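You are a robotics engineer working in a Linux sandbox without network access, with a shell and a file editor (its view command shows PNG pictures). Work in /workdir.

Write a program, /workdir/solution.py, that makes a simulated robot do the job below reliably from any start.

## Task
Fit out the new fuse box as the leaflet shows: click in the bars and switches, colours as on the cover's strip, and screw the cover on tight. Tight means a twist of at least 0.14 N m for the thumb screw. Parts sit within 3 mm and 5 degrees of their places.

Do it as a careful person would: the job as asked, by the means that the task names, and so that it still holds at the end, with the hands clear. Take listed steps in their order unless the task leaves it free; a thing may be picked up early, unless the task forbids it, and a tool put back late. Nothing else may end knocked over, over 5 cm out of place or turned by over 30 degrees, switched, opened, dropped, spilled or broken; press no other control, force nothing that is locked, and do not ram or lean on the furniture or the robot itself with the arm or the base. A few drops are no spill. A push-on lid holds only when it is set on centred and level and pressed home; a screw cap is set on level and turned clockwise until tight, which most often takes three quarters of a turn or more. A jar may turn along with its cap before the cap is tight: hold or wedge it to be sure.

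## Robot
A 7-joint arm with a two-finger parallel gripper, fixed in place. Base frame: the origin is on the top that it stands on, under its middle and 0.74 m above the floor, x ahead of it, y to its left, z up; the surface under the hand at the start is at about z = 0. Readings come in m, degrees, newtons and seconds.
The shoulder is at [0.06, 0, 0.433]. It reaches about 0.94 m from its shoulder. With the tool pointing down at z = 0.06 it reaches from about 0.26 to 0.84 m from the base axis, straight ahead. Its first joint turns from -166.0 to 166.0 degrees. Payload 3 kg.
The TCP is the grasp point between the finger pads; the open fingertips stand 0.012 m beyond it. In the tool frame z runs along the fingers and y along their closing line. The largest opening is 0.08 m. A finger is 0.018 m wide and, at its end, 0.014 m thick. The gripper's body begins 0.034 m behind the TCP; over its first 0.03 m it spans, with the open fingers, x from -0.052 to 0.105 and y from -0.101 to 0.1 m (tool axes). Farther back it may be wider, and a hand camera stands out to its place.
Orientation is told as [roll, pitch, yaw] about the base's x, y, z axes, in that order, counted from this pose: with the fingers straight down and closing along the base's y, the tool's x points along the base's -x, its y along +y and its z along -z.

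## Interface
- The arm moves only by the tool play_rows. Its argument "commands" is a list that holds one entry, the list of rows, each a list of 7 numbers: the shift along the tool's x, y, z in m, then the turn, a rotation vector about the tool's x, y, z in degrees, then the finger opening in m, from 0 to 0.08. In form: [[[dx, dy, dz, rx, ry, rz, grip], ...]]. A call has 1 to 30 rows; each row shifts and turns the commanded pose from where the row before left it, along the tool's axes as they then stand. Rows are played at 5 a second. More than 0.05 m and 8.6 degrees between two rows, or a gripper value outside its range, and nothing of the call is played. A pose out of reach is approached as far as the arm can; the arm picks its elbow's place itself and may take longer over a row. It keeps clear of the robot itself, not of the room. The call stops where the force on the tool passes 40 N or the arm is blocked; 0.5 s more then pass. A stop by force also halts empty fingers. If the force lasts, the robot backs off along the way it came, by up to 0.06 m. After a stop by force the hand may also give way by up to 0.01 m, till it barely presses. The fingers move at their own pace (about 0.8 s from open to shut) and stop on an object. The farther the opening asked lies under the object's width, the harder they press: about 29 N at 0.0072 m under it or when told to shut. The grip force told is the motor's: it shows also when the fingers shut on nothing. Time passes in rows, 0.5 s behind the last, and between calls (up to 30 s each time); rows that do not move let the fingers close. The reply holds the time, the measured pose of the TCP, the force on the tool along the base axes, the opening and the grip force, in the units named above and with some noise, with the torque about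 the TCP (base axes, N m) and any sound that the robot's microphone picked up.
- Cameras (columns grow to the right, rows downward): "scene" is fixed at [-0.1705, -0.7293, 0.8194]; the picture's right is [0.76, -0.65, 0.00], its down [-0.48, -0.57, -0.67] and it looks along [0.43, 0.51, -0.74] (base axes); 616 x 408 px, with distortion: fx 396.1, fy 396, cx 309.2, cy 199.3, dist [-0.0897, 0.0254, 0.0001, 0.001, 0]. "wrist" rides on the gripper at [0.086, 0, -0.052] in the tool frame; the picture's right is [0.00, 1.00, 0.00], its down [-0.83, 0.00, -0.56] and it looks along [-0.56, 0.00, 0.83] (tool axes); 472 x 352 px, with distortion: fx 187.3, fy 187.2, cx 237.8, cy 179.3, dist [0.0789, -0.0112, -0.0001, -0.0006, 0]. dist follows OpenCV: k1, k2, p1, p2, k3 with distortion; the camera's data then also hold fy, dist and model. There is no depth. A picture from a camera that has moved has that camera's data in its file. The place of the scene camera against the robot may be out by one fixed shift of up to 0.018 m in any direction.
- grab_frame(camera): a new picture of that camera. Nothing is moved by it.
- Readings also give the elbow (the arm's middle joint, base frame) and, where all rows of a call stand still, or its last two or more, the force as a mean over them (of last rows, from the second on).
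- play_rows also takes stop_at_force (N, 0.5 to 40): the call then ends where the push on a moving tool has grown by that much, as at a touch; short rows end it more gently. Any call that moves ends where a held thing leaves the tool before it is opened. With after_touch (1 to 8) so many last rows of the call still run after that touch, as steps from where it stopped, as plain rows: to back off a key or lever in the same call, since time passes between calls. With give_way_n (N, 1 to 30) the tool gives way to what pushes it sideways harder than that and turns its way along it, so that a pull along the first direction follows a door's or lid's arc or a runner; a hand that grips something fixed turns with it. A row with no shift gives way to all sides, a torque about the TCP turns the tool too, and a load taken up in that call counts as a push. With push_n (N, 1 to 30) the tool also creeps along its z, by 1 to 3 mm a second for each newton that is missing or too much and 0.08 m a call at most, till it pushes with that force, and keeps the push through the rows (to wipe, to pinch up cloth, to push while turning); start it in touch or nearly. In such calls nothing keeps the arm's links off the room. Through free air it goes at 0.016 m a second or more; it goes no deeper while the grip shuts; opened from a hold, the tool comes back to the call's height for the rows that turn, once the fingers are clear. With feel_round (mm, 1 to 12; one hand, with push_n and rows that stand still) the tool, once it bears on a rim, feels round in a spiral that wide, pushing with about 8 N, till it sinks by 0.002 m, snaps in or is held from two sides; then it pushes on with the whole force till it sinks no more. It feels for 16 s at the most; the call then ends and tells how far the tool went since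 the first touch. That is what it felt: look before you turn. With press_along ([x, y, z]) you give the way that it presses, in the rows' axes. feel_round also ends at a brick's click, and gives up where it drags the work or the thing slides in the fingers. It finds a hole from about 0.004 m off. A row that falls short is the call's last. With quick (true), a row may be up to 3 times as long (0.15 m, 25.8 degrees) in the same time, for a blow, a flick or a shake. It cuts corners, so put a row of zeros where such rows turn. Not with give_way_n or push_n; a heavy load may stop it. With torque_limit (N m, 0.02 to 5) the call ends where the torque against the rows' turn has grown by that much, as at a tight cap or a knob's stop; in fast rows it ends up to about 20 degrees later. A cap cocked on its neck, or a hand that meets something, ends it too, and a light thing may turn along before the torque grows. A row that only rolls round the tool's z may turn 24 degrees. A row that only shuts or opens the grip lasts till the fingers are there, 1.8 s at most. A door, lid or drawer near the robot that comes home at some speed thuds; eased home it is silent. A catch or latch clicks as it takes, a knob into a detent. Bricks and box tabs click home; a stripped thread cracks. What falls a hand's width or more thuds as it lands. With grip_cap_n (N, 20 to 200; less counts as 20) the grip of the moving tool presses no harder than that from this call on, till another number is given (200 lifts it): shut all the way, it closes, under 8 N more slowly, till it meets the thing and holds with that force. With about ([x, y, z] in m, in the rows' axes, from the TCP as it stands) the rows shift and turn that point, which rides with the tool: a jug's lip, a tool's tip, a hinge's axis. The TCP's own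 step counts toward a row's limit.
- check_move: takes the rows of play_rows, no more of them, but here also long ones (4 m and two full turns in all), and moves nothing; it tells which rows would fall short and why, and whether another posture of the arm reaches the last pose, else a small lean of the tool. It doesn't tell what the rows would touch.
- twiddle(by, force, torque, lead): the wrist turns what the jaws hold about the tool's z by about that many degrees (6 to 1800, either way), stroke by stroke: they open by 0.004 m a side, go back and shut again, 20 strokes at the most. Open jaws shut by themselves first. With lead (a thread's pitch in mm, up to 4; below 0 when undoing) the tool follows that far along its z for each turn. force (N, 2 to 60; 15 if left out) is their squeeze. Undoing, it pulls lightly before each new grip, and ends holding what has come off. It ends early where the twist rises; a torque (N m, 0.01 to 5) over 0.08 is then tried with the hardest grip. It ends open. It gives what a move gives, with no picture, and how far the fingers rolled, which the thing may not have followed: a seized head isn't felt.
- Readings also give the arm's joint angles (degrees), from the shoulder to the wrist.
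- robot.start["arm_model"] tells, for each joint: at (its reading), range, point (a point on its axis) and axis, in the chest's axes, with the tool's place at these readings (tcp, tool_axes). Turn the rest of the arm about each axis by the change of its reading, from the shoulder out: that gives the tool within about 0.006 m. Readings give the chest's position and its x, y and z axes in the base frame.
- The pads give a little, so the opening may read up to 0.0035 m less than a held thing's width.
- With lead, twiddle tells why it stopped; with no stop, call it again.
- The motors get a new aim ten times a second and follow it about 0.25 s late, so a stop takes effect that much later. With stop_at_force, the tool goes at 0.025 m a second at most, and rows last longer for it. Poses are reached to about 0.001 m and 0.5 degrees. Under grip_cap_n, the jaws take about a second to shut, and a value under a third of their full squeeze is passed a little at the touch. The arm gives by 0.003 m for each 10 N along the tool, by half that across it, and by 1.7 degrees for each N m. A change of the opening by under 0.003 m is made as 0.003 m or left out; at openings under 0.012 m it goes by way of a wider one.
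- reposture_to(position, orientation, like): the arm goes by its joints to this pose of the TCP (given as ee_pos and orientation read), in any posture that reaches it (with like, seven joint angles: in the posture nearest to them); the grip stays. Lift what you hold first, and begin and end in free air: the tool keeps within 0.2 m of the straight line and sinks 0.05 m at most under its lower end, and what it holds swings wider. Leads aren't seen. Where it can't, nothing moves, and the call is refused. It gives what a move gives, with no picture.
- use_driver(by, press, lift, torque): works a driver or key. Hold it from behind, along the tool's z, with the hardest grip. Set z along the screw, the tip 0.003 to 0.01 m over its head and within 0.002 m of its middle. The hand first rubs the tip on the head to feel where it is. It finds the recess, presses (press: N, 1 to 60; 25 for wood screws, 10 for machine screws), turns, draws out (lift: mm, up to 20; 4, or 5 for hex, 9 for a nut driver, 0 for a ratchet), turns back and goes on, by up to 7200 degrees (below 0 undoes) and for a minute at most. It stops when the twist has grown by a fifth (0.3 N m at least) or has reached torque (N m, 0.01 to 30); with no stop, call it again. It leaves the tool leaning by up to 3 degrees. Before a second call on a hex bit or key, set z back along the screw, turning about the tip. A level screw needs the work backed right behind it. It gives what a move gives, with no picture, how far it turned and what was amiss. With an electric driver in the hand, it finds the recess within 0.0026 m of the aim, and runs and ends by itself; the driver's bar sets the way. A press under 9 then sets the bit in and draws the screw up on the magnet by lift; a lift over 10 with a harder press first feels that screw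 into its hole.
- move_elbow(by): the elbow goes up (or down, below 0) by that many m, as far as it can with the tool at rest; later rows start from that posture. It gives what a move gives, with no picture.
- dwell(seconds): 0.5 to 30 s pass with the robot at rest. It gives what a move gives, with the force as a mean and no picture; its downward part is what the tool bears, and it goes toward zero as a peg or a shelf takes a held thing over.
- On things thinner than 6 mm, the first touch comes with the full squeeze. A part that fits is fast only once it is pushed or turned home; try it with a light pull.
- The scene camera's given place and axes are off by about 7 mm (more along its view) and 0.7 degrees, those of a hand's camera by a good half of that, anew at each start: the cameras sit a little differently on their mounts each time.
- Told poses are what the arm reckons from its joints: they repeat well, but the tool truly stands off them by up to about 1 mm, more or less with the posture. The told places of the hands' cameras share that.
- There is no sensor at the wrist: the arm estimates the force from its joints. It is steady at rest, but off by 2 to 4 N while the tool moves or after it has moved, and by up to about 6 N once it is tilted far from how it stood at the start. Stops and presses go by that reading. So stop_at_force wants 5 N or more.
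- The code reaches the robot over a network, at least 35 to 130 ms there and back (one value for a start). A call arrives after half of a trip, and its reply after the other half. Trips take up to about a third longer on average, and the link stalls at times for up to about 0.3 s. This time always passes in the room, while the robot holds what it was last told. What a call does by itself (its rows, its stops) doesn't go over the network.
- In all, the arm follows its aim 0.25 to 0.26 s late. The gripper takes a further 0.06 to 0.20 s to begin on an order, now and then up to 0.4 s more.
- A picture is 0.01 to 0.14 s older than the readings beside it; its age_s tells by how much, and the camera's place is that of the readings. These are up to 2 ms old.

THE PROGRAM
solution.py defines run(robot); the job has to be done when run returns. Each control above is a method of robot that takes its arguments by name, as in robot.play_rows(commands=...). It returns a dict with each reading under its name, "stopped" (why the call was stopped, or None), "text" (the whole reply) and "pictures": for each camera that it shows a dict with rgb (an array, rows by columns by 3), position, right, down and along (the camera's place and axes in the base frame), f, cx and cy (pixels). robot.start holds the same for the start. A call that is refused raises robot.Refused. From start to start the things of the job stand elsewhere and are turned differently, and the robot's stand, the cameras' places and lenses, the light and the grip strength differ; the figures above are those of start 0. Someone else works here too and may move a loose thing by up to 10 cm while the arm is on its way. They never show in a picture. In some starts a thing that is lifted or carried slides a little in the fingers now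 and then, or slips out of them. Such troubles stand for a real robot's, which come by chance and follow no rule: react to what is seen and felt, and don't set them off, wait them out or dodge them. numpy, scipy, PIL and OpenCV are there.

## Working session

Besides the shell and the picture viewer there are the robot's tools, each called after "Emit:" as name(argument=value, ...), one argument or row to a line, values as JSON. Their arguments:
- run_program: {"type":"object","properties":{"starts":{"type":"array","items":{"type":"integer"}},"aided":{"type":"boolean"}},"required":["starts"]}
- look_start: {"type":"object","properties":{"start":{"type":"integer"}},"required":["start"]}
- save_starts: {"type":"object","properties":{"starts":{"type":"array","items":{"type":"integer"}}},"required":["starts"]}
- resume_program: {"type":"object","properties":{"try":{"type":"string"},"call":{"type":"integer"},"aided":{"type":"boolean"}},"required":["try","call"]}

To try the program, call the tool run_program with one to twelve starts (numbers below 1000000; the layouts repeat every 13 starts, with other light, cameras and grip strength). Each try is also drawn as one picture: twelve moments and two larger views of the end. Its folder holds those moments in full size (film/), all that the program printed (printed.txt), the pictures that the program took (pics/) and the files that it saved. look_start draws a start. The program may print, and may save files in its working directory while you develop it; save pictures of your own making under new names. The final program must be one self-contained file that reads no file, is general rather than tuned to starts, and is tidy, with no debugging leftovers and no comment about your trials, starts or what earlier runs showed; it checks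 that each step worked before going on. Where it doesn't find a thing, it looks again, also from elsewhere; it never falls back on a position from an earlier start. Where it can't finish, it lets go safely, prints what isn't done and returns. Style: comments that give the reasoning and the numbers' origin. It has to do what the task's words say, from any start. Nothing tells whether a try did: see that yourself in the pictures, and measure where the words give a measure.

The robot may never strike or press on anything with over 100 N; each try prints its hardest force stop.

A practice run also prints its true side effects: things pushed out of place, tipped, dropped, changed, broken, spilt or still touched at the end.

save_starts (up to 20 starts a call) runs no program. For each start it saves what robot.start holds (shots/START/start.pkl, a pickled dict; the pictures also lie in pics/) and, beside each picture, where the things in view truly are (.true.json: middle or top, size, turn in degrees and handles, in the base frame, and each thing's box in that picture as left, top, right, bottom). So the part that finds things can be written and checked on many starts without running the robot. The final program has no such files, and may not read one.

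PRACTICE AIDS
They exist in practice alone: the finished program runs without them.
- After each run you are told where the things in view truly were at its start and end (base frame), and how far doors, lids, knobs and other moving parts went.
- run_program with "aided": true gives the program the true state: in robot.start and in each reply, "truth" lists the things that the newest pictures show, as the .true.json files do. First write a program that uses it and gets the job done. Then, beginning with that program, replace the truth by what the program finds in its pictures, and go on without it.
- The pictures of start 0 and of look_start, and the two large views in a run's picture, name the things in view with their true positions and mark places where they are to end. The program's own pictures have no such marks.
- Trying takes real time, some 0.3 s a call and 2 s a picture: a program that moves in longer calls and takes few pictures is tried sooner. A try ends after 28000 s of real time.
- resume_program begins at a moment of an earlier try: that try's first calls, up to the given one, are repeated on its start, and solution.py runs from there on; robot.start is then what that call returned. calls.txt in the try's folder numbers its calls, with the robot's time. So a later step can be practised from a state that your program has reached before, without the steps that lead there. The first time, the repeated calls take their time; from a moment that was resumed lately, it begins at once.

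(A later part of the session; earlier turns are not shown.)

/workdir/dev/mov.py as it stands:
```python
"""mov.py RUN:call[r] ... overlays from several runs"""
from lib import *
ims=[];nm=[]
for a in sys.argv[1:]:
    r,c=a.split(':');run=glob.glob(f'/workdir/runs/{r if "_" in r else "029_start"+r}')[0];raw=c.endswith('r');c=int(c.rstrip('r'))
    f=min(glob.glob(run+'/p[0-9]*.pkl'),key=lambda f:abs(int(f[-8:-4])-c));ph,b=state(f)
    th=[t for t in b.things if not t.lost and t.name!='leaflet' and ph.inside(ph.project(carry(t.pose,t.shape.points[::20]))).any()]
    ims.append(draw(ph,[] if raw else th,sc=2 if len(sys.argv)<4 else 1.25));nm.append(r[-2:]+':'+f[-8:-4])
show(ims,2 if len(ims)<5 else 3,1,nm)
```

```bash
cd /workdir; python dev/mk.py && python -c "import solution" && wc -l solution.py; rm -rf src_034; cp -r src src_034
cat dev/hook.py | head -120
```

```text
2239 solution.py

# ================= development hook =================
import pickle,time,traceback,sys
np.set_printoptions(precision=1,suppress=True,linewidth=200)
_LOG=open('log.txt','w');_D=[0];_X=[0];_N=[0];_P=[0];_J=[None];_T0=time.process_time()
def log(*a): print(f'{_N[0]:4d} '+' '*_D[0],*a,file=_LOG,flush=True)
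def _f(x):
    if isinstance(x,Thing): return f'{x.name}@{twist(x.pose).round(1)}'
    if isinstance(x,np.ndarray): return str(twist(x).round(1)) if x.shape==(4,4) else str(x.round(1))
    if isinstance(x,(list,tuple)): return '['+','.join(_f(v) for v in x[:3])+']'
    if isinstance(x,float): return f'{x:.2f}'
    return '' if callable(x) or hasattr(x,'__next__') or isinstance(x,(Photo,dict)) else str(x)
def _wrap(cls,name,after=None):
    f=getattr(cls,name)
    def g(self,*a,**k):
        log(name,*map(_f,a));_D[0]+=1
        try:
            r=f(self,*a,**k)
            if after: after(self,r,*a)
            return r
        except (Trouble,Stuck) as t:
            if not hasattr(t,'told'): t.told=1;log('TROUBLE',t)
            raise
        finally: _D[0]-=1
    setattr(cls,name,g)
def _state(job):
    return dict(things=[(t.name,t.shape.prisms,t.pose,t.colours,t.lost) for t in job.bench.things],wanted=job.bench.wanted,fix=job.eye.fix,mount=job.eye.mount,
      table=job.table and (job.table.grid,job.table.mask),slots=job.slots,done=job.done,call=_N[0],aim=job.arm.aim,pose=job.arm.pose,grip=job.arm.grip,
      held=job.held and job.bench.things.index(job.held),hold=job.grip and tuple(job.grip))
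def _restore(job,s):
    job.bench.things=[]
    for n,p,T,c,l in s['things']:
        t=Thing(n,Shape(p),T);t.colours,t.lost=c,l;job.bench.things.append(t)
    back=next((l.pose for l in job.bench.named('leaflet')),job.bench.box.pose@shift(y=220));job.bench.fixtures=[STAND,Thing('wall',WALL,upright(*back[:2,3],yaw_of(back)))]
    job.bench.wanted=s['wanted'];job.eye.fix=s['fix'];job.eye.mount=s['mount'];job.eye.calibrated=True;job.slots=s['slots'];job.done=s['done']
    job.table=Table.__new__(Table);job.table.grid,job.table.mask=s['table'];job.arm.grip=s['grip']
    job.held=None if s['held'] is None else job.bench.things[s['held']];job.grip=s['hold'] and Grip(*s['hold'])
class _Spy:
    def __init__(s,r): s.r=r;s.start=r.start;s.Refused=r.Refused
    def __getattr__(s,n):
        def g(**k):
            try: r=getattr(s.r,n)(**k)
            except s.Refused as e: log('REFUSED',n,str(e)[:200]);raise
            _N[0]+=1
            if n=='reposture_to' and not r['stopped']: log('untwist',_J[0].arm.reply['joint angles'],'->',r['joint angles']);return r
            o={a:b for a,b in k.items() if a not in('commands','press_along')}
            if n=='grab_frame':
                _P[0]+=1
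                if _J[0].table: pickle.dump(dict(pic=dict(r['pictures']['wrist']),pose=_J[0].arm.pose,width=_J[0].arm.width,state={**_state(_J[0]),'table':None,'things':[(*t[:3],[],t[4]) for t in _state(_J[0])['things']]}),open(f'p{_N[0]:04d}.pkl','wb'))
                else: pickle.dump(dict(pic=dict(r['pictures']['wrist']),pose=_J[0].arm.pose,width=_J[0].arm.width),open(f'p{_N[0]:04d}.pkl','wb'))
                log('photo')
            elif n=='check_move':
                if 'fall short' in r['text']: log('CHECK',r['text'][:260].replace('\n',' '))
            elif o or r['stopped'] or r.get('heard') or n!='play_rows':
                log('>',n[:7],o,np.array(r['ee_pos'])*1000,'F',r['ft_force'],'w',round(r['width']*1000,1),'STOP '+str(r['stopped'])[:110] if r['stopped'] else '','HEARD '+str(r['heard']) if r.get('heard') else '',' | '.join(l for l in r['text'].split('\n') if not l.startswith(('joint','mean f','stops so','clock','ee_pos','ft_force','width','elbow','chest','heard','stopped','grasp_f'))) if n in('twiddle','reposture_to') or 'feel_round' in k or 'torque_limit' in k else '')
            return r
        return g
def _things(job,*_):
    log('fix',_f(job.eye.fix),'cpu',round(time.process_time()-_T0))
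    for t in job.bench.things: log(_f(t),min(('blue','black','green','yellow','orange','red','purple'),key=lambda c:hue_cost(t.colours,c)) if t.colours else '')
_wrap(Job,'survey',_things)
for _n in 'pick_out nudge shift_cover complete set_aside drag put_down make_way fit_bar fit_switch fit_cover bring fit_screw'.split():
    if hasattr(Job,_n): _wrap(Job,_n)
_wrap(Job,'find_again',lambda j,r,t:log('found',_f(t)))
_wrap(Job,'read_cover',lambda j,r:log(j.slots and [s[0] for s in j.slots]))
_wrap(Job,'place_box',lambda j,r:log('merit',round(box_merit(j.bench.box.pose,j.bench.tall)),_f(j.bench.box)))
_wrap(Job,'grasp',lambda j,r,*a:log('NO REACH') if not r else log('grip',_f(j.grip.pose@FINGERS_DOWN),'w',round(j.arm.width,1),'q',j.arm.reply['joint angles']))
_wrap(Job,'push_home',lambda j,r,*a:log('clicked' if r else 'NO CLICK',_f(inverse(j.bench.box.pose)@j.held.pose)))
_wrap(Job,'tighten',lambda j,r,*a:(j.rise(),j.photo(),log('tight',r,j.arm.reply['joint angles'])))
_fit=fit;_last=[]
def fit(things,*a,**k):
    r=_fit(things,*a,**k);_last.append((round(float(r[0][0]),2),int(r[1][0])));return r
_pin=pin_down
def pin_down(g,ph,o):
    r=_pin(g,ph,o);log('pin',len(g),g[0].middle,'->',None if r is None else (g[0].at(r).middle,r[2,:3].round(2).tolist(),round(fit_freely(g[0].at(r),ph,o),1)),'cpu',round(time.process_time()-_T0));return r
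_refresh=Bench.refresh
def _r(self,t,ph):
    T=t.pose;_last.clear();r=_refresh(self,t,ph);d=apart(T,t.pose)
    if r is False or d[0]>2 or d[1]>2 or t.name=='box': log('refresh',t.name,r,_last,'moved',twist(inverse(T)@t.pose).round(1))
    return r
Bench.refresh=_r
_mh=Job.measure_hold
def _m(self,ph):
    T=self.grip.pose;_last.clear();r=_mh(self,ph);log('hold',r,[s for s,_ in _last][:8],_f(self.grip.pose@FINGERS_DOWN));return r
Job.measure_hold=_m
_op=Arm.open
def _o(self,w):
    r=_op(self,w)
    if w==0: log('shut',round(self.width,1))
    return r
Arm.open=_o
_play=Arm.play
def _p(self,poses,**o):
    r=_play(self,poses,**o)
    if not r and not self.reply['stopped'] and 'push_n' not in o: log('SHORT',_f(poses[-1]),_f(self.pose),self.reply['joint angles'],self.reply['text'][:200].replace('\n',' '))
    return r
Arm.play=_p
_persist=Job.persist;_K=[-1]
def _ps(self,action,*a):
    _K[0]+=1;pickle.dump(_state(self),open(f's{_K[0]:02d}.pkl','wb'));log('=== step',_K[0],'clock',self.arm.reply['clock'],'cpu',round(time.process_time()-_T0))
    if _K[0]>STOP_AFTER: raise Stuck('dev stop')
    if _K[0]>=SKIP_TO: _persist(self,action,*a)
Job.persist=_ps
_init=Job.__init__
def _i(self,robot):
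    _init(self,robot);_J[0]=self
    if STATE: s=pickle.loads(STATE);_restore(self,s);_N[0]=s['call']+_X[0]
Job.__init__=_i
_run=run
def run(robot):
    spy=_Spy(robot)
    if STATE:
        Job.survey=lambda s:True
        if 'wrist' not in robot.start.get('pictures',{}): spy.start={**robot.start,'pictures':robot.grab_frame(camera='wrist')['pictures']};_X[0]=1
    try: _run(spy)
    except Exception: log(traceback.format_exc());print(traceback.format_exc()[-600:])
    log('END photos',_P[0],'cpu',round(time.process_time()-_T0),'clock',_J[0].arm.reply['clock'])
_sits=Job.sits
def _s(self,t,seat):
    r=_sits(self,t,seat);h=self.bench.box.pose@seat;top=(0,0,t.shape.high[2]);log('SITS',r,t.name,_last[-1],(carry(inverse(h)@t.pose,top)-top).round(1));return r
```

Emit:
run_program(
  starts=[62,63,64,65,66,67,68,69,70,71,72,73],
)

```text
start 62: the program ran to its end; ended at 1708 s after 836 calls; force stops 0; side effects: none; picture: runs/034_start62/film.png
truly, at the start (base frame, m): back box middle [0.271, -0.038, 0.038], turned -95.0 degrees; front cover middle [0.181, 0.336, 0.025], turned -66.0 degrees; busbar middle [0.437, -0.069, 0.012], turned -74.0 degrees; earth bar middle [0.449, 0.126, 0.015], turned -68.0 degrees; neutral bar middle [0.421, 0.277, 0.015], turned -91.0 degrees; mains isolator middle [0.198, -0.266, 0.035], turned -98.0 degrees; trip unit middle [0.347, -0.292, 0.035], turned -100.0 degrees; black circuit breaker middle [0.438, -0.393, 0.035], turned -85.0 degrees; blue circuit breaker middle [0.205, -0.341, 0.035], turned -79.0 degrees; blue circuit breaker middle [0.303, -0.538, 0.035], turned -99.0 degrees; black circuit breaker middle [0.095, -0.401, 0.035], turned -55.0 degrees; yellow circuit breaker middle [0.318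, -0.378, 0.035], turned -65.0 degrees; blue circuit breaker middle [0.321, -0.481, 0.035], turned -91.0 degrees; orange circuit breaker middle [0.196, -0.473, 0.035], turned -51.0 degrees; green circuit breaker middle [0.195, -0.405, 0.035], turned -92.0 degrees; thumb screw middle [0.437, -0.192, 0.023], turned -91.0 degrees
truly, at the end (base frame, m): back box middle [0.357, 0.221, 0.038], turned -102.0 degrees; front cover middle [0.357, 0.222, 0.071], turned -102.0 degrees; mains isolator middle [0.338, 0.133, 0.066], turned -102.0 degrees; trip unit middle [0.346, 0.169, 0.066], turned -103.0 degrees; black circuit breaker middle [0.351, 0.195, 0.066], turned -103.0 degrees; blue circuit breaker middle [0.355, 0.212, 0.066], turned -102.0 degrees; blue circuit breaker middle [0.37, 0.283, 0.066], turned -102.0 degrees; black circuit breaker middle [0.362, 0.248, 0.066], turned -102.0 degrees; yellow circuit breaker middle [0.366, 0.265, 0.066], turned -102.0 degrees; blue circuit breaker middle [0.359, 0.23, 0.066], turned -102.0 degrees; orange circuit breaker middle [0.374, 0.3, 0.066], turned -102.0 degrees; green circuit breaker middle [0.377, 0.318, 0.066], turned -102.0 degrees; thumb screw middle [0.384, 0.351, 0.08], turned 35.0 degrees; thumb screw middle [0.329, 0.091, 0.08], turned -114.0 degrees; leaflet middle [0.599, -0.104, 0.133], turned -86.0 degrees; screw rack middle [0.436, -0.217, 0.011], turned -91.0 degrees

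start 63: the program ran to its end; ended at 1748 s after 797 calls; force stops 0; side effects: none; picture: runs/034_start63/film.png
truly, at the start (base frame, m): back box middle [0.338, 0.251, 0.038], turned 5.0 degrees; front cover middle [-0.02, 0.281, 0.025], turned -8.0 degrees; busbar middle [0.356, 0.42, 0.012], turned -7.0 degrees; earth bar middle [0.151, 0.447, 0.015], turned -17.0 degrees; mains isolator middle [0.589, 0.138, 0.035], turned -16.0 degrees; trip unit middle [0.597, 0.274, 0.035], turned 12.0 degrees; black circuit breaker middle [0.648, 0.443, 0.035], turned 18.0 degrees; blue circuit breaker middle [0.66, 0.151, 0.035], turned -3.0 degrees; blue circuit breaker middle [0.838, 0.336, 0.035], turned 14.0 degrees; black circuit breaker middle [0.745, 0.183, 0.035], turned -15.0 degrees; yellow circuit breaker middle [0.668, 0.316, 0.035], turned -7.0 degrees; blue circuit breaker middle [0.793, 0.33, 0.035], turned 0.0 degrees; orange circuit breaker middle [0.723, 0.444, 0.035], turned -25.0 degrees; green circuit breaker middle [0.699, 0.209, 0.035], turned 0.0 degrees; thumb screw middle [0.535, 0.451, 0.023], turned 1.0 degrees; thumb screw middle [0.585, 0.451, 0.023], turned 1.0 degrees
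truly, at the end (base frame, m): back box middle [0.337, 0.251, 0.038], turned 5.0 degrees; front cover middle [-0.086, 0.248, 0.025], turned -7.0 degrees; busbar middle [0.322, 0.216, 0.03], turned 5.0 degrees; earth bar middle [0.272, 0.306, 0.033], turned 5.0 degrees; neutral bar middle [0.392, 0.317, 0.033], turned 5.0 degrees; mains isolator middle [0.427, 0.26, 0.066], turned 5.0 degrees; trip unit middle [0.392, 0.256, 0.066], turned 5.0 degrees; black circuit breaker middle [0.365, 0.254, 0.066], turned 6.0 degrees; blue circuit breaker middle [0.346, 0.252, 0.066], turned 5.0 degrees; blue circuit breaker middle [0.275, 0.246, 0.066], turned 5.0 degrees; black circuit breaker middle [0.311, 0.249, 0.066], turned 6.0 degrees; yellow circuit breaker middle [0.293, 0.247, 0.066], turned 5.0 degrees; blue circuit breaker middle [0.328, 0.251, 0.066], turned 5.0 degrees; orange circuit breaker middle [0.257, 0.244, 0.066], turned 5.0 degrees; green circuit breaker middle [0.239, 0.243, 0.066], turned 5.0 degrees; thumb screw middle [0.535, 0.451, 0.023], turned 1.0 degrees
Not done: the cover and all after it, because there is no room to move the cover.

start 64: the program ran to its end; ended at 1550 s after 718 calls; force stops 0; side effects: none; picture: runs/034_start64/film.png
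truly, at the start (base frame, m): back box middle [0.345, 0.247, 0.038], turned 4.0 degrees; front cover middle [-0.03, 0.273, 0.025], turned -6.0 degrees; busbar middle [0.336, 0.425, 0.012], turned -15.0 degrees; earth bar middle [0.199, 0.415, 0.015], turned 19.0 degrees; neutral bar middle [0.033, 0.426, 0.015], turned 10.0 degrees; mains isolator middle [0.589, 0.214, 0.035], turned -16.0 degrees; trip unit middle [0.587, 0.318, 0.035], turned -10.0 degrees; black circuit breaker middle [0.684, 0.34, 0.035], turned 1.0 degrees; blue circuit breaker middle [0.59, 0.086, 0.035], turned -18.0 degrees; blue circuit breaker middle [0.819, 0.39, 0.035], turned -19.0 degrees; black circuit breaker middle [0.69, 0.109, 0.035], turned 7.0 degrees; yellow circuit breaker middle [0.645, 0.339, 0.035], turned -3.0 degrees; blue circuit breaker middle [0.797, 0.195, 0.035], turned 31.0 degrees; orange circuit breaker middle [0.724, 0.318, 0.035], turned -8.0 degrees; green circuit breaker middle [0.704, 0.219, 0.035], turned -13.0 degrees; thumb screw middle [0.481, 0.437, 0.023], turned -23.0 degrees
truly, at the end (base frame, m): back box middle [0.344, 0.246, 0.038], turned 4.0 degrees; front cover middle [0.344, 0.245, 0.071], turned 4.0 degrees; mains isolator middle [0.435, 0.252, 0.066], turned 4.0 degrees; trip unit middle [0.399, 0.25, 0.066], turned 4.0 degrees; black circuit breaker middle [0.317, 0.244, 0.066], turned 4.0 degrees; blue circuit breaker middle [0.353, 0.246, 0.066], turned 4.0 degrees; blue circuit breaker middle [0.281, 0.241, 0.066], turned 4.0 degrees; black circuit breaker middle [0.371, 0.248, 0.066], turned 4.0 degrees; yellow circuit breaker middle [0.299, 0.243, 0.066], turned 4.0 degrees; blue circuit breaker middle [0.335, 0.245, 0.066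], turned 4.0 degrees; orange circuit breaker middle [0.263, 0.24, 0.066], turned 4.0 degrees; green circuit breaker middle [0.245, 0.239, 0.066], turned 4.0 degrees; thumb screw middle [0.477, 0.255, 0.08], turned -134.0 degrees; thumb screw middle [0.211, 0.237, 0.08], turned -108.0 degrees; screw rack middle [0.504, 0.427, 0.011], turned -23.0 degrees; leaflet middle [0.224, 0.595, 0.133], turned -2.0 degrees

start 65: the program ran to its end; ended at 1678 s after 850 calls; force stops 0; side effects: none; picture: runs/034_start65/film.png
truly, at the start (base frame, m): back box middle [0.283, -0.075, 0.038], turned -92.0 degrees; front cover middle [0.204, 0.331, 0.025], turned -80.0 degrees; busbar middle [0.417, -0.097, 0.012], turned -86.0 degrees; earth bar middle [0.464, 0.087, 0.015], turned -67.0 degrees; neutral bar middle [0.353, 0.274, 0.015], turned -72.0 degrees; mains isolator middle [0.219, -0.296, 0.035], turned -86.0 degrees; trip unit middle [0.358, -0.302, 0.035], turned -90.0 degrees; black circuit breaker middle [0.36, -0.4, 0.035], turned -85.0 degrees; blue circuit breaker middle [0.103, -0.344, 0.035], turned -75.0 degrees; blue circuit breaker middle [0.289, -0.533, 0.035], turned -78.0 degrees; black circuit breaker middle [0.193, -0.444, 0.035], turned -84.0 degrees; yellow circuit breaker middle [0.355, -0.353, 0.035], turned -79.0 degrees; blue circuit breaker middle [0.169, -0.533, 0.035], turned -107.0 degrees; orange circuit breaker middle [0.438, -0.461, 0.035], turned -108.0 degrees; green circuit breaker middle [0.148, -0.394, 0.035], turned -93.0 degrees; thumb screw middle [0.442, -0.237, 0.023], turned -85.0 degrees
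truly, at the end (base frame, m): back box middle [0.368, 0.121, 0.038], turned -92.0 degrees; front cover middle [0.368, 0.121, 0.071], turned -92.0 degrees; mains isolator middle [0.365, 0.03, 0.066], turned -92.0 degrees; trip unit middle [0.366, 0.067, 0.066], turned -92.0 degrees; black circuit breaker middle [0.368, 0.148, 0.066], turned -92.0 degrees; blue circuit breaker middle [0.367, 0.112, 0.066], turned -92.0 degrees; blue circuit breaker middle [0.368, 0.13, 0.066], turned -92.0 degrees; black circuit breaker middle [0.367, 0.093, 0.066], turned -91.0 degrees; yellow circuit breaker middle [0.369, 0.166, 0.066], turned -92.0 degrees; blue circuit breaker middle [0.369, 0.184, 0.066], turned -92.0 degrees; orange circuit breaker middle [0.37, 0.201, 0.066], turned -92.0 degrees; green circuit breaker middle [0.371, 0.22, 0.066], turned -91.0 degrees; thumb screw middle [0.372, 0.254, 0.08], turned 71.0 degrees; thumb screw middle [0.364, -0.012, 0.08], turned 68.0 degrees; leaflet middle [0.608, -0.103, 0.133], turned -89.0 degrees; screw rack middle [0.444, -0.262, 0.011], turned -85.0 degrees

start 66: the program ran to its end; ended at 1645 s after 808 calls; force stops 2, the hardest at 40 N; side effects: none; picture: runs/034_start66/film.png
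truly, at the start (base frame, m): back box middle [0.232, -0.077, 0.038], turned -91.0 degrees; front cover middle [0.18, 0.33, 0.025], turned -69.0 degrees; busbar middle [0.404, -0.108, 0.012], turned -86.0 degrees; earth bar middle [0.369, 0.19, 0.015], turned -126.0 degrees; neutral bar middle [0.375, 0.279, 0.015], turned -116.0 degrees; mains isolator middle [0.157, -0.307, 0.035], turned -89.0 degrees; trip unit middle [0.309, -0.297, 0.035], turned -102.0 degrees; black circuit breaker middle [0.441, -0.38, 0.035], turned -83.0 degrees; blue circuit breaker middle [0.207, -0.362, 0.035], turned -91.0 degrees; blue circuit breaker middle [0.388, -0.507, 0.035], turned -69.0 degrees; black circuit breaker middle [0.172, -0.446, 0.035], turned -82.0 degrees; yellow circuit breaker middle [0.331, -0.375, 0.035], turned -91.0 degrees; blue circuit breaker middle [0.222, -0.53, 0.035], turned -66.0 degrees; orange circuit breaker middle [0.293, -0.447, 0.035], turned -98.0 degrees; green circuit breaker middle [0.168, -0.4, 0.035], turned -85.0 degrees; thumb screw middle [0.457, -0.184, 0.023], turned -75.0 degrees
truly, at the end (base frame, m): back box middle [0.384, 0.097, 0.038], turned -92.0 degrees; front cover middle [0.384, 0.096, 0.071], turned -92.0 degrees; mains isolator middle [0.381, 0.007, 0.066], turned -92.0 degrees; trip unit middle [0.382, 0.043, 0.066], turned -92.0 degrees; black circuit breaker middle [0.383, 0.07, 0.066], turned -92.0 degrees; blue circuit breaker middle [0.383, 0.089, 0.066], turned -92.0 degrees; blue circuit breaker middle [0.386, 0.16, 0.066], turned -92.0 degrees; black circuit breaker middle [0.385, 0.124, 0.066], turned -92.0 degrees; yellow circuit breaker middle [0.385, 0.142, 0.066], turned -92.0 degrees; blue circuit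 breaker middle [0.384, 0.106, 0.066], turned -92.0 degrees; orange circuit breaker middle [0.387, 0.178, 0.066], turned -92.0 degrees; green circuit breaker middle [0.387, 0.196, 0.066], turned -92.0 degrees; thumb screw middle [0.379, -0.036, 0.08], turned 69.0 degrees; screw rack middle [0.464, -0.208, 0.011], turned -75.0 degrees; leaflet middle [0.627, -0.053, 0.133], turned -87.0 degrees

start 67: the program ran to its end; ended at 1439 s after 675 calls; force stops 1, the hardest at 40 N; side effects: none; picture: runs/034_start67/film.png
truly, at the start (base frame, m): back box middle [0.536, 0.214, 0.038], turned -140.0 degrees; front cover middle [0.738, 0.525, 0.025], turned -114.0 degrees; busbar middle [0.663, 0.105, 0.012], turned -111.0 degrees; earth bar middle [0.776, 0.225, 0.015], turned -130.0 degrees; neutral bar middle [0.868, 0.227, 0.015], turned -134.0 degrees; mains isolator middle [0.362, 0.077, 0.035], turned -137.0 degrees; trip unit middle [0.435, -0.002, 0.035], turned -123.0 degrees; black circuit breaker middle [0.537, -0.122, 0.035], turned -162.0 degrees; blue circuit breaker middle [0.238, 0.093, 0.035], turned -118.0 degrees; blue circuit breaker middle [0.374, -0.249, 0.035], turned -110.0 degrees; black circuit breaker middle [0.277, -0.049, 0.035], turned -132.0 degrees; yellow circuit breaker middle [0.39, -0.099, 0.035], turned -144.0 degrees; blue circuit breaker middle [0.222, -0.124, 0.035], turned -105.0 degrees; orange circuit breaker middle [0.335, -0.135, 0.035], turned -139.0 degrees; green circuit breaker middle [0.323, -0.007, 0.035], turned -122.0 degrees; thumb screw middle [0.625, -0.032, 0.023], turned -140.0 degrees
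truly, at the end (base frame, m): back box middle [0.533, 0.213, 0.038], turned -140.0 degrees; front cover middle [0.535, 0.214, 0.071], turned -140.0 degrees; mains isolator middle [0.465, 0.156, 0.066], turned -140.0 degrees; trip unit middle [0.493, 0.179, 0.066], turned -140.0 degrees; black circuit breaker middle [0.513, 0.196, 0.066], turned -140.0 degrees; blue circuit breaker middle [0.541, 0.219, 0.066], turned -141.0 degrees; blue circuit breaker middle [0.527, 0.208, 0.066], turned -140.0 degrees; black circuit breaker middle [0.554, 0.231, 0.066], turned -141.0 degrees; yellow circuit breaker middle [0.568, 0.242, 0.066], turned -140.0 degrees; blue circuit breaker middle [0.582, 0.254, 0.066], turned -140.0 degrees; orange circuit breaker middle [0.595, 0.265, 0.066], turned -140.0 degrees; green circuit breaker middle [0.609, 0.277, 0.066], turned -140.0 degrees; thumb screw middle [0.432, 0.128, 0.08], turned -127.0 degrees; thumb screw middle [0.635, 0.299, 0.08], turned -130.0 degrees; screw rack middle [0.606, -0.048, 0.011], turned -140.0 degrees; leaflet middle [0.852, -0.035, 0.133], turned -132.0 degrees

start 68: the program ran to its end; ended at 1966 s after 930 calls; force stops 2, the hardest at 92 N; side effects: none; picture: runs/034_start68/film.png
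truly, at the start (base frame, m): back box middle [0.253, -0.144, 0.038], turned -85.0 degrees; front cover middle [0.236, 0.235, 0.025], turned -75.0 degrees; busbar middle [0.427, -0.162, 0.012], turned -106.0 degrees; earth bar middle [0.421, -0.012, 0.015], turned -118.0 degrees; neutral bar middle [0.499, 0.062, 0.015], turned -108.0 degrees; mains isolator middle [0.172, -0.387, 0.035], turned -96.0 degrees; trip unit middle [0.284, -0.395, 0.035], turned -110.0 degrees; black circuit breaker middle [0.374, -0.502, 0.035], turned -83.0 degrees; blue circuit breaker middle [0.16, -0.452, 0.035], turned -72.0 degrees; blue circuit breaker middle [0.443, -0.604, 0.035], turned -51.0 degrees; black circuit breaker middle [0.179, -0.536, 0.035], turned -95.0 degrees; yellow circuit breaker middle [0.387, -0.444, 0.035], turned -107.0 degrees; blue circuit breaker middle [0.079, -0.578, 0.035], turned -96.0 degrees; orange circuit breaker middle [0.291, -0.594, 0.035], turned -102.0 degrees; green circuit breaker middle [0.21, -0.497, 0.035], turned -90.0 degrees; thumb screw middle [0.45, -0.295, 0.023], turned -57.0 degrees
truly, at the end (base frame, m): back box middle [0.394, 0.035, 0.038], turned -86.0 degrees; front cover middle [0.394, 0.035, 0.071], turned -86.0 degrees; mains isolator middle [0.4, -0.055, 0.066], turned -86.0 degrees; trip unit middle [0.398, -0.018, 0.066], turned -86.0 degrees; black circuit breaker middle [0.396, 0.008, 0.066], turned -86.0 degrees; blue circuit breaker middle [0.394, 0.026, 0.066], turned -86.0 degrees; blue circuit breaker middle [0.393, 0.044, 0.066], turned -86.0 degrees; black circuit breaker middle [0.392, 0.062, 0.066], turned -86.0 degrees; yellow circuit breaker middle [0.391, 0.08, 0.066], turned -86.0 degrees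; blue circuit breaker middle [0.389, 0.098, 0.066], turned -86.0 degrees; orange circuit breaker middle [0.388, 0.116, 0.066], turned -85.0 degrees; green circuit breaker middle [0.387, 0.134, 0.066], turned -86.0 degrees; thumb screw middle [0.384, 0.168, 0.08], turned 133.0 degrees; thumb screw middle [0.403, -0.097, 0.08], turned 99.0 degrees; leaflet middle [0.634, -0.151, 0.133], turned -91.0 degrees; screw rack middle [0.481, -0.35, 0.011], turned -53.0 degrees

start 69: the program ran to its end; ended at 1521 s after 715 calls; force stops 2, the hardest at 41 N; side effects: none; picture: runs/034_start69/film.png
truly, at the start (base frame, m): back box middle [0.267, -0.059, 0.038], turned -99.0 degrees; front cover middle [0.198, 0.318, 0.025], turned -72.0 degrees; busbar middle [0.438, 0.006, 0.012], turned -90.0 degrees; earth bar middle [0.487, 0.1, 0.015], turned -93.0 degrees; neutral bar middle [0.403, 0.257, 0.015], turned -105.0 degrees; mains isolator middle [0.211, -0.293, 0.035], turned -93.0 degrees; trip unit middle [0.34, -0.296, 0.035], turned -93.0 degrees; black circuit breaker middle [0.312, -0.403, 0.035], turned -85.0 degrees; blue circuit breaker middle [0.128, -0.351, 0.035], turned -85.0 degrees; blue circuit breaker middle [0.451, -0.485, 0.035], turned -111.0 degrees; black circuit breaker middle [0.316, -0.489, 0.035], turned -78.0 degrees; yellow circuit breaker middle [0.359, -0.353, 0.035], turned -80.0 degrees; blue circuit breaker middle [0.122, -0.503, 0.035], turned -73.0 degrees; orange circuit breaker middle [0.416, -0.431, 0.035], turned -90.0 degrees; green circuit breaker middle [0.137, -0.41, 0.035], turned -119.0 degrees; thumb screw middle [0.477, -0.153, 0.023], turned -96.0 degrees
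truly, at the end (base frame, m): back box middle [0.376, 0.095, 0.038], turned -99.0 degrees; front cover middle [0.377, 0.095, 0.071], turned -99.0 degrees; mains isolator middle [0.362, 0.006, 0.066], turned -99.0 degrees; trip unit middle [0.368, 0.041, 0.066], turned -99.0 degrees; black circuit breaker middle [0.372, 0.068, 0.066], turned -99.0 degrees; blue circuit breaker middle [0.375, 0.086, 0.066], turned -99.0 degrees; blue circuit breaker middle [0.378, 0.104, 0.066], turned -99.0 degrees; black circuit breaker middle [0.38, 0.122, 0.066], turned -99.0 degrees; yellow circuit breaker middle [0.383, 0.139, 0.066], turned -99.0 degrees; blue circuit breaker middle [0.386, 0.157, 0.066], turned -99.0 degrees; orange circuit breaker middle [0.389, 0.175, 0.066], turned -99.0 degrees; green circuit breaker middle [0.391, 0.193, 0.066], turned -99.0 degrees; thumb screw middle [0.396, 0.226, 0.08], turned 31.0 degrees; thumb screw middle [0.356, -0.037, 0.08], turned 42.0 degrees; screw rack middle [0.474, -0.178, 0.011], turned -96.0 degrees; leaflet middle [0.63, -0.061, 0.133], turned -89.0 degrees

start 70: the program ran to its end; ended at 1603 s after 784 calls; force stops 0; side effects: none; picture: runs/034_start70/film.png
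truly, at the start (base frame, m): back box middle [0.258, -0.158, 0.038], turned -103.0 degrees; busbar middle [0.431, -0.155, 0.012], turned -84.0 degrees; earth bar middle [0.433, 0.02, 0.015], turned -59.0 degrees; neutral bar middle [0.479, 0.135, 0.015], turned -119.0 degrees; mains isolator middle [0.149, -0.389, 0.035], turned -108.0 degrees; trip unit middle [0.253, -0.392, 0.035], turned -90.0 degrees; black circuit breaker middle [0.399, -0.491, 0.035], turned -87.0 degrees; blue circuit breaker middle [0.222, -0.455, 0.035], turned -93.0 degrees; blue circuit breaker middle [0.422, -0.602, 0.035], turned -120.0 degrees; black circuit breaker middle [0.112, -0.501, 0.035], turned -122.0 degrees; yellow circuit breaker middle [0.408, -0.445, 0.035], turned -101.0 degrees; blue circuit breaker middle [0.236, -0.622, 0.035], turned -105.0 degrees; orange circuit breaker middle [0.31, -0.532, 0.035], turned -86.0 degrees; green circuit breaker middle [0.21, -0.508, 0.035], turned -91.0 degrees; thumb screw middle [0.433, -0.275, 0.023], turned -90.0 degrees; thumb screw middle [0.434, -0.325, 0.023], turned -90.0 degrees
truly, at the end (base frame, m): back box middle [0.267, -0.302, 0.038], turned -97.0 degrees; front cover middle [0.267, -0.302, 0.071], turned -97.0 degrees; mains isolator middle [0.255, -0.391, 0.066], turned -97.0 degrees; trip unit middle [0.26, -0.356, 0.066], turned -97.0 degrees; black circuit breaker middle [0.263, -0.329, 0.066], turned -98.0 degrees; blue circuit breaker middle [0.266, -0.311, 0.066], turned -97.0 degrees; thumb screw middle [0.284, -0.17, 0.08], turned 1.0 degrees; thumb screw middle [0.25, -0.434, 0.08], turned -141.0 degrees; screw rack middle [0.434, -0.299, 0.011], turned -90.0 degrees; leaflet middle [0.598,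 -0.243, 0.133], turned -84.0 degrees

start 71: the program ran to its end; ended at 1451 s after 703 calls; force stops 0; side effects: none; picture: runs/034_start71/film.png
truly, at the start (base frame, m): back box middle [0.288, -0.173, 0.038], turned -92.0 degrees; front cover middle [0.22, 0.187, 0.025], turned -83.0 degrees; busbar middle [0.425, -0.134, 0.012], turned -84.0 degrees; earth bar middle [0.378, 0.095, 0.015], turned -90.0 degrees; neutral bar middle [0.426, 0.094, 0.015], turned -98.0 degrees; mains isolator middle [0.084, -0.285, 0.035], turned -57.0 degrees; trip unit middle [0.346, -0.393, 0.035], turned -91.0 degrees; black circuit breaker middle [0.343, -0.492, 0.035], turned -80.0 degrees; blue circuit breaker middle [0.09, -0.38, 0.035], turned -84.0 degrees; blue circuit breaker middle [0.416, -0.588, 0.035], turned -105.0 degrees; black circuit breaker middle [0.103, -0.445, 0.035], turned -113.0 degrees; yellow circuit breaker middle [0.243, -0.419, 0.035], turned -81.0 degrees; blue circuit breaker middle [0.266, -0.642, 0.035], turned -114.0 degrees; orange circuit breaker middle [0.461, -0.435, 0.035], turned -73.0 degrees; green circuit breaker middle [0.121, -0.521, 0.035], turned -122.0 degrees; thumb screw middle [0.45, -0.287, 0.023], turned -97.0 degrees
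truly, at the end (base frame, m): back box middle [0.286, -0.311, 0.038], turned -92.0 degrees; front cover middle [0.286, -0.311, 0.071], turned -92.0 degrees; mains isolator middle [0.283, -0.401, 0.066], turned -92.0 degrees; trip unit middle [0.284, -0.365, 0.066], turned -92.0 degrees; black circuit breaker middle [0.285, -0.338, 0.066], turned -91.0 degrees; orange circuit breaker middle [0.288, -0.23, 0.066], turned -92.0 degrees; green circuit breaker middle [0.289, -0.212, 0.066], turned -91.0 degrees; thumb screw middle [0.282, -0.444, 0.08], turned -173.0 degrees; thumb screw middle [0.29, -0.178, 0.08], turned -172.0 degrees; screw rack middle [0.447, -0.312, 0.011], turned -97.0 degrees

start 72: the program ran to its end; ended at 1700 s after 807 calls; force stops 2, the hardest at 40 N; side effects: none; picture: runs/034_start72/film.png
truly, at the start (base frame, m): back box middle [0.248, -0.047, 0.038], turned -80.0 degrees; front cover middle [0.188, 0.345, 0.025], turned -76.0 degrees; busbar middle [0.456, -0.023, 0.012], turned -90.0 degrees; earth bar middle [0.352, 0.208, 0.015], turned -56.0 degrees; neutral bar middle [0.452, 0.174, 0.015], turned -95.0 degrees; mains isolator middle [0.23, -0.301, 0.035], turned -93.0 degrees; trip unit middle [0.342, -0.277, 0.035], turned -77.0 degrees; black circuit breaker middle [0.316, -0.392, 0.035], turned -83.0 degrees; blue circuit breaker middle [0.128, -0.258, 0.035], turned -91.0 degrees; blue circuit breaker middle [0.368, -0.528, 0.035], turned -111.0 degrees; black circuit breaker middle [0.187, -0.445, 0.035], turned -76.0 degrees; yellow circuit breaker middle [0.429, -0.366, 0.035], turned -76.0 degrees; blue circuit breaker middle [0.159, -0.52, 0.035], turned -115.0 degrees;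 orange circuit breaker middle [0.307, -0.45, 0.035], turned -100.0 degrees; green circuit breaker middle [0.103, -0.324, 0.035], turned -114.0 degrees; thumb screw middle [0.439, -0.228, 0.023], turned -97.0 degrees
truly, at the end (base frame, m): back box middle [0.334, 0.178, 0.038], turned -80.0 degrees; front cover middle [0.335, 0.178, 0.071], turned -80.0 degrees; mains isolator middle [0.35, 0.09, 0.066], turned -80.0 degrees; trip unit middle [0.344, 0.126, 0.066], turned -80.0 degrees; black circuit breaker middle [0.339, 0.152, 0.066], turned -80.0 degrees; blue circuit breaker middle [0.336, 0.169, 0.066], turned -80.0 degrees; blue circuit breaker middle [0.333, 0.187, 0.066], turned -80.0 degrees; black circuit breaker middle [0.33, 0.205, 0.066], turned -80.0 degrees; yellow circuit breaker middle [0.327, 0.223, 0.066], turned -80.0 degrees; blue circuit breaker middle [0.324, 0.24, 0.066], turned -80.0 degrees; orange circuit breaker middle [0.321, 0.258, 0.066], turned -79.0 degrees; green circuit breaker middle [0.317, 0.275, 0.066], turned -79.0 degrees; thumb screw middle [0.312, 0.309, 0.08], turned -54.0 degrees; thumb screw middle [0.357, 0.047, 0.08], turned -67.0 degrees; leaflet middle [0.613, -0.016, 0.133], turned -80.0 degrees; screw rack middle [0.435, -0.253, 0.011], turned -97.0 degrees

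start 73: the program ran to its end; ended at 1470 s after 709 calls; force stops 1, the hardest at 40 N; side effects: none; picture: runs/034_start73/film.png
truly, at the start (base frame, m): back box middle [0.251, -0.047, 0.038], turned -84.0 degrees; front cover middle [0.206, 0.328, 0.025], turned -72.0 degrees; busbar middle [0.42, -0.011, 0.012], turned -94.0 degrees; earth bar middle [0.412, 0.14, 0.015], turned -121.0 degrees; neutral bar middle [0.376, 0.24, 0.015], turned -91.0 degrees; mains isolator middle [0.156, -0.259, 0.035], turned -87.0 degrees; trip unit middle [0.304, -0.267, 0.035], turned -103.0 degrees; black circuit breaker middle [0.334, -0.4, 0.035], turned -95.0 degrees; blue circuit breaker middle [0.209, -0.328, 0.035], turned -97.0 degrees; blue circuit breaker middle [0.435, -0.444, 0.035], turned -76.0 degrees; black circuit breaker middle [0.085, -0.342, 0.035], turned -119.0 degrees; yellow circuit breaker middle [0.309, -0.352, 0.035], turned -87.0 degrees; blue circuit breaker middle [0.217, -0.508, 0.035], turned -57.0 degrees; orange circuit breaker middle [0.232, -0.445, 0.035], turned -91.0 degrees; green circuit breaker middle [0.21, -0.405, 0.035], turned -96.0 degrees; thumb screw middle [0.441, -0.179, 0.023], turned -66.0 degrees
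truly, at the end (base frame, m): back box middle [0.349, 0.15, 0.038], turned -85.0 degrees; front cover middle [0.35, 0.15, 0.071], turned -85.0 degrees; mains isolator middle [0.357, 0.061, 0.066], turned -85.0 degrees; trip unit middle [0.354, 0.096, 0.066], turned -84.0 degrees; black circuit breaker middle [0.346, 0.177, 0.066], turned -85.0 degrees; blue circuit breaker middle [0.35, 0.141, 0.066], turned -84.0 degrees; blue circuit breaker middle [0.348, 0.159, 0.066], turned -84.0 degrees; black circuit breaker middle [0.352, 0.123, 0.066], turned -84.0 degrees; yellow circuit breaker middle [0.345, 0.195, 0.066], turned -85.0 degrees; blue circuit breaker middle [0.343, 0.212, 0.066], turned -84.0 degrees; thumb screw middle [0.362, 0.017, 0.08], turned 76.0 degrees; leaflet middle [0.61, -0.001, 0.133], turned -89.0 degrees; screw rack middle [0.451, -0.201, 0.011], turned -65.0 degrees
```

```bash
cd /workdir
for r in runs/034_start*; do echo "== $r $(tail -1 $r/log.txt | cut -c1-80) $(cat $r/printed.txt | head -2 | cut -c1-100)"; grep "TROUBLE\|STOP the force\|SITS False\|NO CLICK" $r/log.txt | sed 's/  */ /g' | cut -c1-170 | head -9; done
```

```text
== runs/034_start62  836  END photos 112 cpu 264 clock 1708.0 
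== runs/034_start63  795  END photos 117 cpu 1448 clock 1747.8 Not done: the cover and all after it, because there is no room to move the cover.
 354 TROUBLE the breaker has slipped
 409 TROUBLE the breaker has slipped
 514 TROUBLE the breaker has slipped
 560 TROUBLE the fingers do not get round the breaker
 590 TROUBLE the breaker has slipped
 752 TROUBLE the fingers do not get round the cover
 755 TROUBLE the arm was stopped on its way
 758 TROUBLE the arm was stopped on its way
 784 TROUBLE there is no room to move the cover
== runs/034_start64  718  END photos 98 cpu 312 clock 1550.4 
== runs/034_start65  850  END photos 119 cpu 313 clock 1677.8 
 667 NO CLICK [-99.9 0.6 49. 0.3 0.3 0.1]
== runs/034_start66  808  END photos 108 cpu 311 clock 1645.0 
 531 TROUBLE the breaker has slipped
== runs/034_start67  675  END photos 91 cpu 241 clock 1439.0 
== runs/034_start68  930  END photos 123 cpu 425 clock 1965.9 
 366 TROUBLE the wide switch has slipped
 393 TROUBLE the fingers do not get round the wide switch
 465 TROUBLE the wide switch has slipped
 659 TROUBLE the breaker has slipped
== runs/034_start69  715  END photos 96 cpu 254 clock 1520.8 
 257 NO CLICK [-20. -31.7 20.1 -0.1 -0. -0.2]
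== runs/034_start70  784  END photos 106 cpu 345 clock 1602.6 
 114 TROUBLE the wide switch is not as it seemed
== runs/034_start71  703  END photos 96 cpu 269 clock 1451.2 
== runs/034_start72  807  END photos 107 cpu 356 clock 1699.5 
 94 TROUBLE the fingers do not get round the busbar
 435 TROUBLE the breaker has slipped
 571 TROUBLE the breaker has slipped
== runs/034_start73  709  END photos 94 cpu 251 clock 1470.2 
 138 TROUBLE the box is not as it seemed
```

```bash
cd /workdir; dev/lh 034_start63 1 2000 230 | grep -A50 "=== step 16" | cut -c1-230 | head -70; cat runs/034_start*/log.txt | grep SITS | sed 's/[][(),]/ /g' | awk '{n=NF; d=sqrt($(n-2)^2+$(n-1)^2+$n^2); printf "%.1f\n", d}' | sort -n | awk '{a[NR]=$1} END{print NR, a[int(NR*.5)], a[int(NR*.9)], a[int(NR*.97)], a[NR]}'
```

```text
 740 === step 16 clock 1342 cpu 427
 741 fit_cover
 741 NO REACH
 741 make_way cover@[-19 280 0 0 -0 -7] [337 251 45 0 -0 5]
 741 shift_cover cover@[-19 280 0 0 -0 -7] [337 251 45 0 -0 5] [] [stand@[0 0 0 0 0 0.],wall@[344 528 0 0 0 -4],box@[337 251 0 0 -0 5]] []
 745 untwist [57, 36, 55, 141, -38, 37, -116] -> [90, 20, 28, 143, -2, 30, -141]
 746 untwist [90, 20, 28, 143, -2, 30, -141] -> [109, 18, 11, 143, 10, 30, -150]
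 751 > {'saf': 9} [-146 308 47] F [0, 1, -0] w 54 STOP touch
 752 TROUBLE the fingers do not get round the cover
 753 find_again cover@[-19 280 0 0 -0 -7]
 754 SHORT [-173 349 350 127 111 -16] [-148 311 148 127 111 -16] [103, 14, 16, 151, 10, 26, -152] clock: 1372 ee_pos: [-0.1481, 0.3117, 0.1484]  width: 0 grasp_force: 34 joint angles: [103, 14, 16
 755 REFUSED reposture_to it found no way there; nothing moved
 755 TROUBLE the arm was stopped on its way
 756 find_again cover@[-19 280 0 0 -0 -7]
 757 SHORT [-173 349 350 127 111 -16] [-150 315 169 127 111 -16] [92, 11, 27, 151, 7, 30, -149] clock: 1375 ee_pos: [-0.1502, 0.3158, 0.1694]  width: 0 grasp_force: 33 joint angles: [92, 11, 27
 758 REFUSED reposture_to it found no way there; nothing moved
 758 TROUBLE the arm was stopped on its way
 759 find_again cover@[-19 280 0 0 -0 -7]
 761 untwist [9, 24, 112, 139, -14, 62, -128] -> [17, 35, 105, 138, -25, 66, -118]
 763 untwist [-29, 21, 134, 147, -20, 49, 15] -> [-24, 23, 130, 147, -23, 50, 17]
 766 untwist [-38, 48, 140, 165, -33, 59, 25] -> [-10, 78, 118, 161, -59, 87, 47]
 767 untwist [-10, 78, 118, 161, -59, 87, 47] -> [-10, 78, 118, 161, -59, 86, 47]
 768 pick_out cover@[-19 280 0 0 -0 -7] [-19 280 0 ]
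 770 untwist [8, 68, 106, 142, -63, 82, 46] -> [7, 65, 106, 143, -62, 80, 45]
 772 untwist [14, 74, 106, 142, -67, 87, -22] -> [13, 71, 106, 142, -65, 85, -22]
 775 untwist [-2, 77, 105, 162, -71, 82, -20] -> [-3, 75, 105, 162, -70, 80, -21]
 778 untwist [14, 69, 97, 144, -71, 78, -21] -> [13, 67, 97, 145, -70, 76, -22]
 780 untwist [19, 75, 98, 144, -74, 82, -105] -> [19, 73, 98, 144, -73, 80, -106]
 783 untwist [7, 74, 103, 157, -72, 81, -105] -> [6, 73, 103, 157, -71, 80, -105]
 784 pin 8 [-86 248 23] -> (array([-86 , 248, 24]), [0, -0, 1], np.float64(5.0)) cpu 439
 784 fit_cover
 784 NO REACH
 784 make_way cover@[-86 248 0 0 0 -7] [337 251 45 0 -0 5]
 784 shift_cover cover@[-86 248 0 0 0 -7] [337 251 45 0 -0 5] [] [stand@[0 0 0 0 0 0.],wall@[344 528 0 0 0 -4],box@[337 251 0 0 -0 5]] []
 784 set_aside cover@[-86 248 0 0 0 -7] [337 251 45 0 -0 5] []
 784 TROUBLE there is no room to move the cover
 785 fit_cover
 785 NO REACH
 785 make_way cover@[-86 248 0 0 0 -7] [337 251 45 0 -0 5]
 785 shift_cover cover@[-86 248 0 0 0 -7] [337 251 45 0 -0 5] [] [stand@[0 0 0 0 0 0.],wall@[344 528 0 0 0 -4],box@[337 251 0 0 -0 5]] []
 785 set_aside cover@[-86 248 0 0 0 -7] [337 251 45 0 -0 5] []
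 785 TROUBLE there is no room to move the cover
 786 fit_cover
 786 NO REACH
 786 make_way cover@[-86 248 0 0 0 -7] [337 251 45 0 -0 5]
 786 shift_cover cover@[-86 248 0 0 0 -7] [337 251 45 0 -0 5] [] [stand@[0 0 0 0 0 0.],wall@[344 528 0 0 0 -4],box@[337 251 0 0 -0 5]] []
 786 set_aside cover@[-86 248 0 0 0 -7] [337 251 45 0 -0 5] []
 786 TROUBLE there is no room to move the cover
 787 fit_cover
 787 NO REACH
 787 make_way cover@[-86 248 0 0 0 -7] [337 251 45 0 -0 5]
156 0.5 1.3 1.7 2.3
```

```bash
cd /workdir; awk '$1>=741 && $1<=753' runs/034_start63/log.txt | cut -c1-200; grep -n "cover" runs/034_start63/log.txt | head -8 | cut -c1-200; cd dev; OMP_NUM_THREADS=1 python mov.py 034_start63:749 034_start63:768 2>&1 | tail -3; ls ../runs/034_start63 | grep p07 | tr '\n' ' '
```

```text
 741  fit_cover
 741   complete [cover]
 741   grasp cover@[-19.6 280.4  -0.   -0.   -0.1  -7.6]   
 741    NO REACH
 741   make_way cover@[-19.6 280.4  -0.   -0.   -0.1  -7.6] [337.6 251.7  45.5   0.   -0.1   5.1]
 741    shift_cover cover@[-19.6 280.4  -0.   -0.   -0.1  -7.6] [337.6 251.7  45.5   0.   -0.1   5.1] [] [stand@[0. 0. 0. 0. 0. 0.],wall@[344.1 528.4   0.    0.    0.   -4.9],box@[337.6 251.7   0.5   
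 741     drag cover@[-19.6 280.4  -0.   -0.   -0.1  -7.6] [-100.5  154.6    0. ]
 741      grasp cover@[-19.6 280.4  -0.   -0.   -0.1  -7.6]  
 745       untwist [57.7, 36.1, 55.6, 141.3, -38.5, 37.2, -116.2] -> [90.0, 20.9, 28.8, 143.6, -2.7, 30.1, -141.6]
 746       untwist [90.0, 20.9, 28.8, 143.6, -2.7, 30.1, -141.6] -> [109.3, 18.7, 11.8, 143.1, 10.4, 30.9, -150.9]
 749       photo
 749       refresh box None [(0.0, 0), (0.0, 0), (0.0, 0), (0.0, 0), (0.0, 0)] moved [0. 0. 0. 0. 0. 0.]
 751       > play_ro {'stop_at_force': 9} [-146.4  308.5   47.8] F [0.3, 1.0, -0.5] w 54.5 STOP stopped in row 22: the force on the tool changed by as much as was asked; the commanded pose now lies on
 752       TROUBLE the fingers do not get round the cover
 753  find_again cover@[-19.4 280.5  -0.   -0.   -0.1  -7.6]
21:  56   complete [box,cover,screw rack] [,,]
38: 102   cover@[-19.5 280.6  -0.   -0.   -0.1  -7.6] 
57: 103  read_cover
58: 103   complete [cover]
617: 741  fit_cover
618: 741   complete [cover]
619: 741   grasp cover@[-19.6 280.4  -0.   -0.   -0.1  -7.6]   
621: 741   make_way cover@[-19.6 280.4  -0.   -0.   -0.1  -7.6] [337.6 251.7  45.5   0.   -0.1   5.1]
p0700.pkl p0710.pkl p0720.pkl p0728.pkl p0731.pkl p0740.pkl p0749.pkl p0768.pkl p0776.pkl p0784.pkl 
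```

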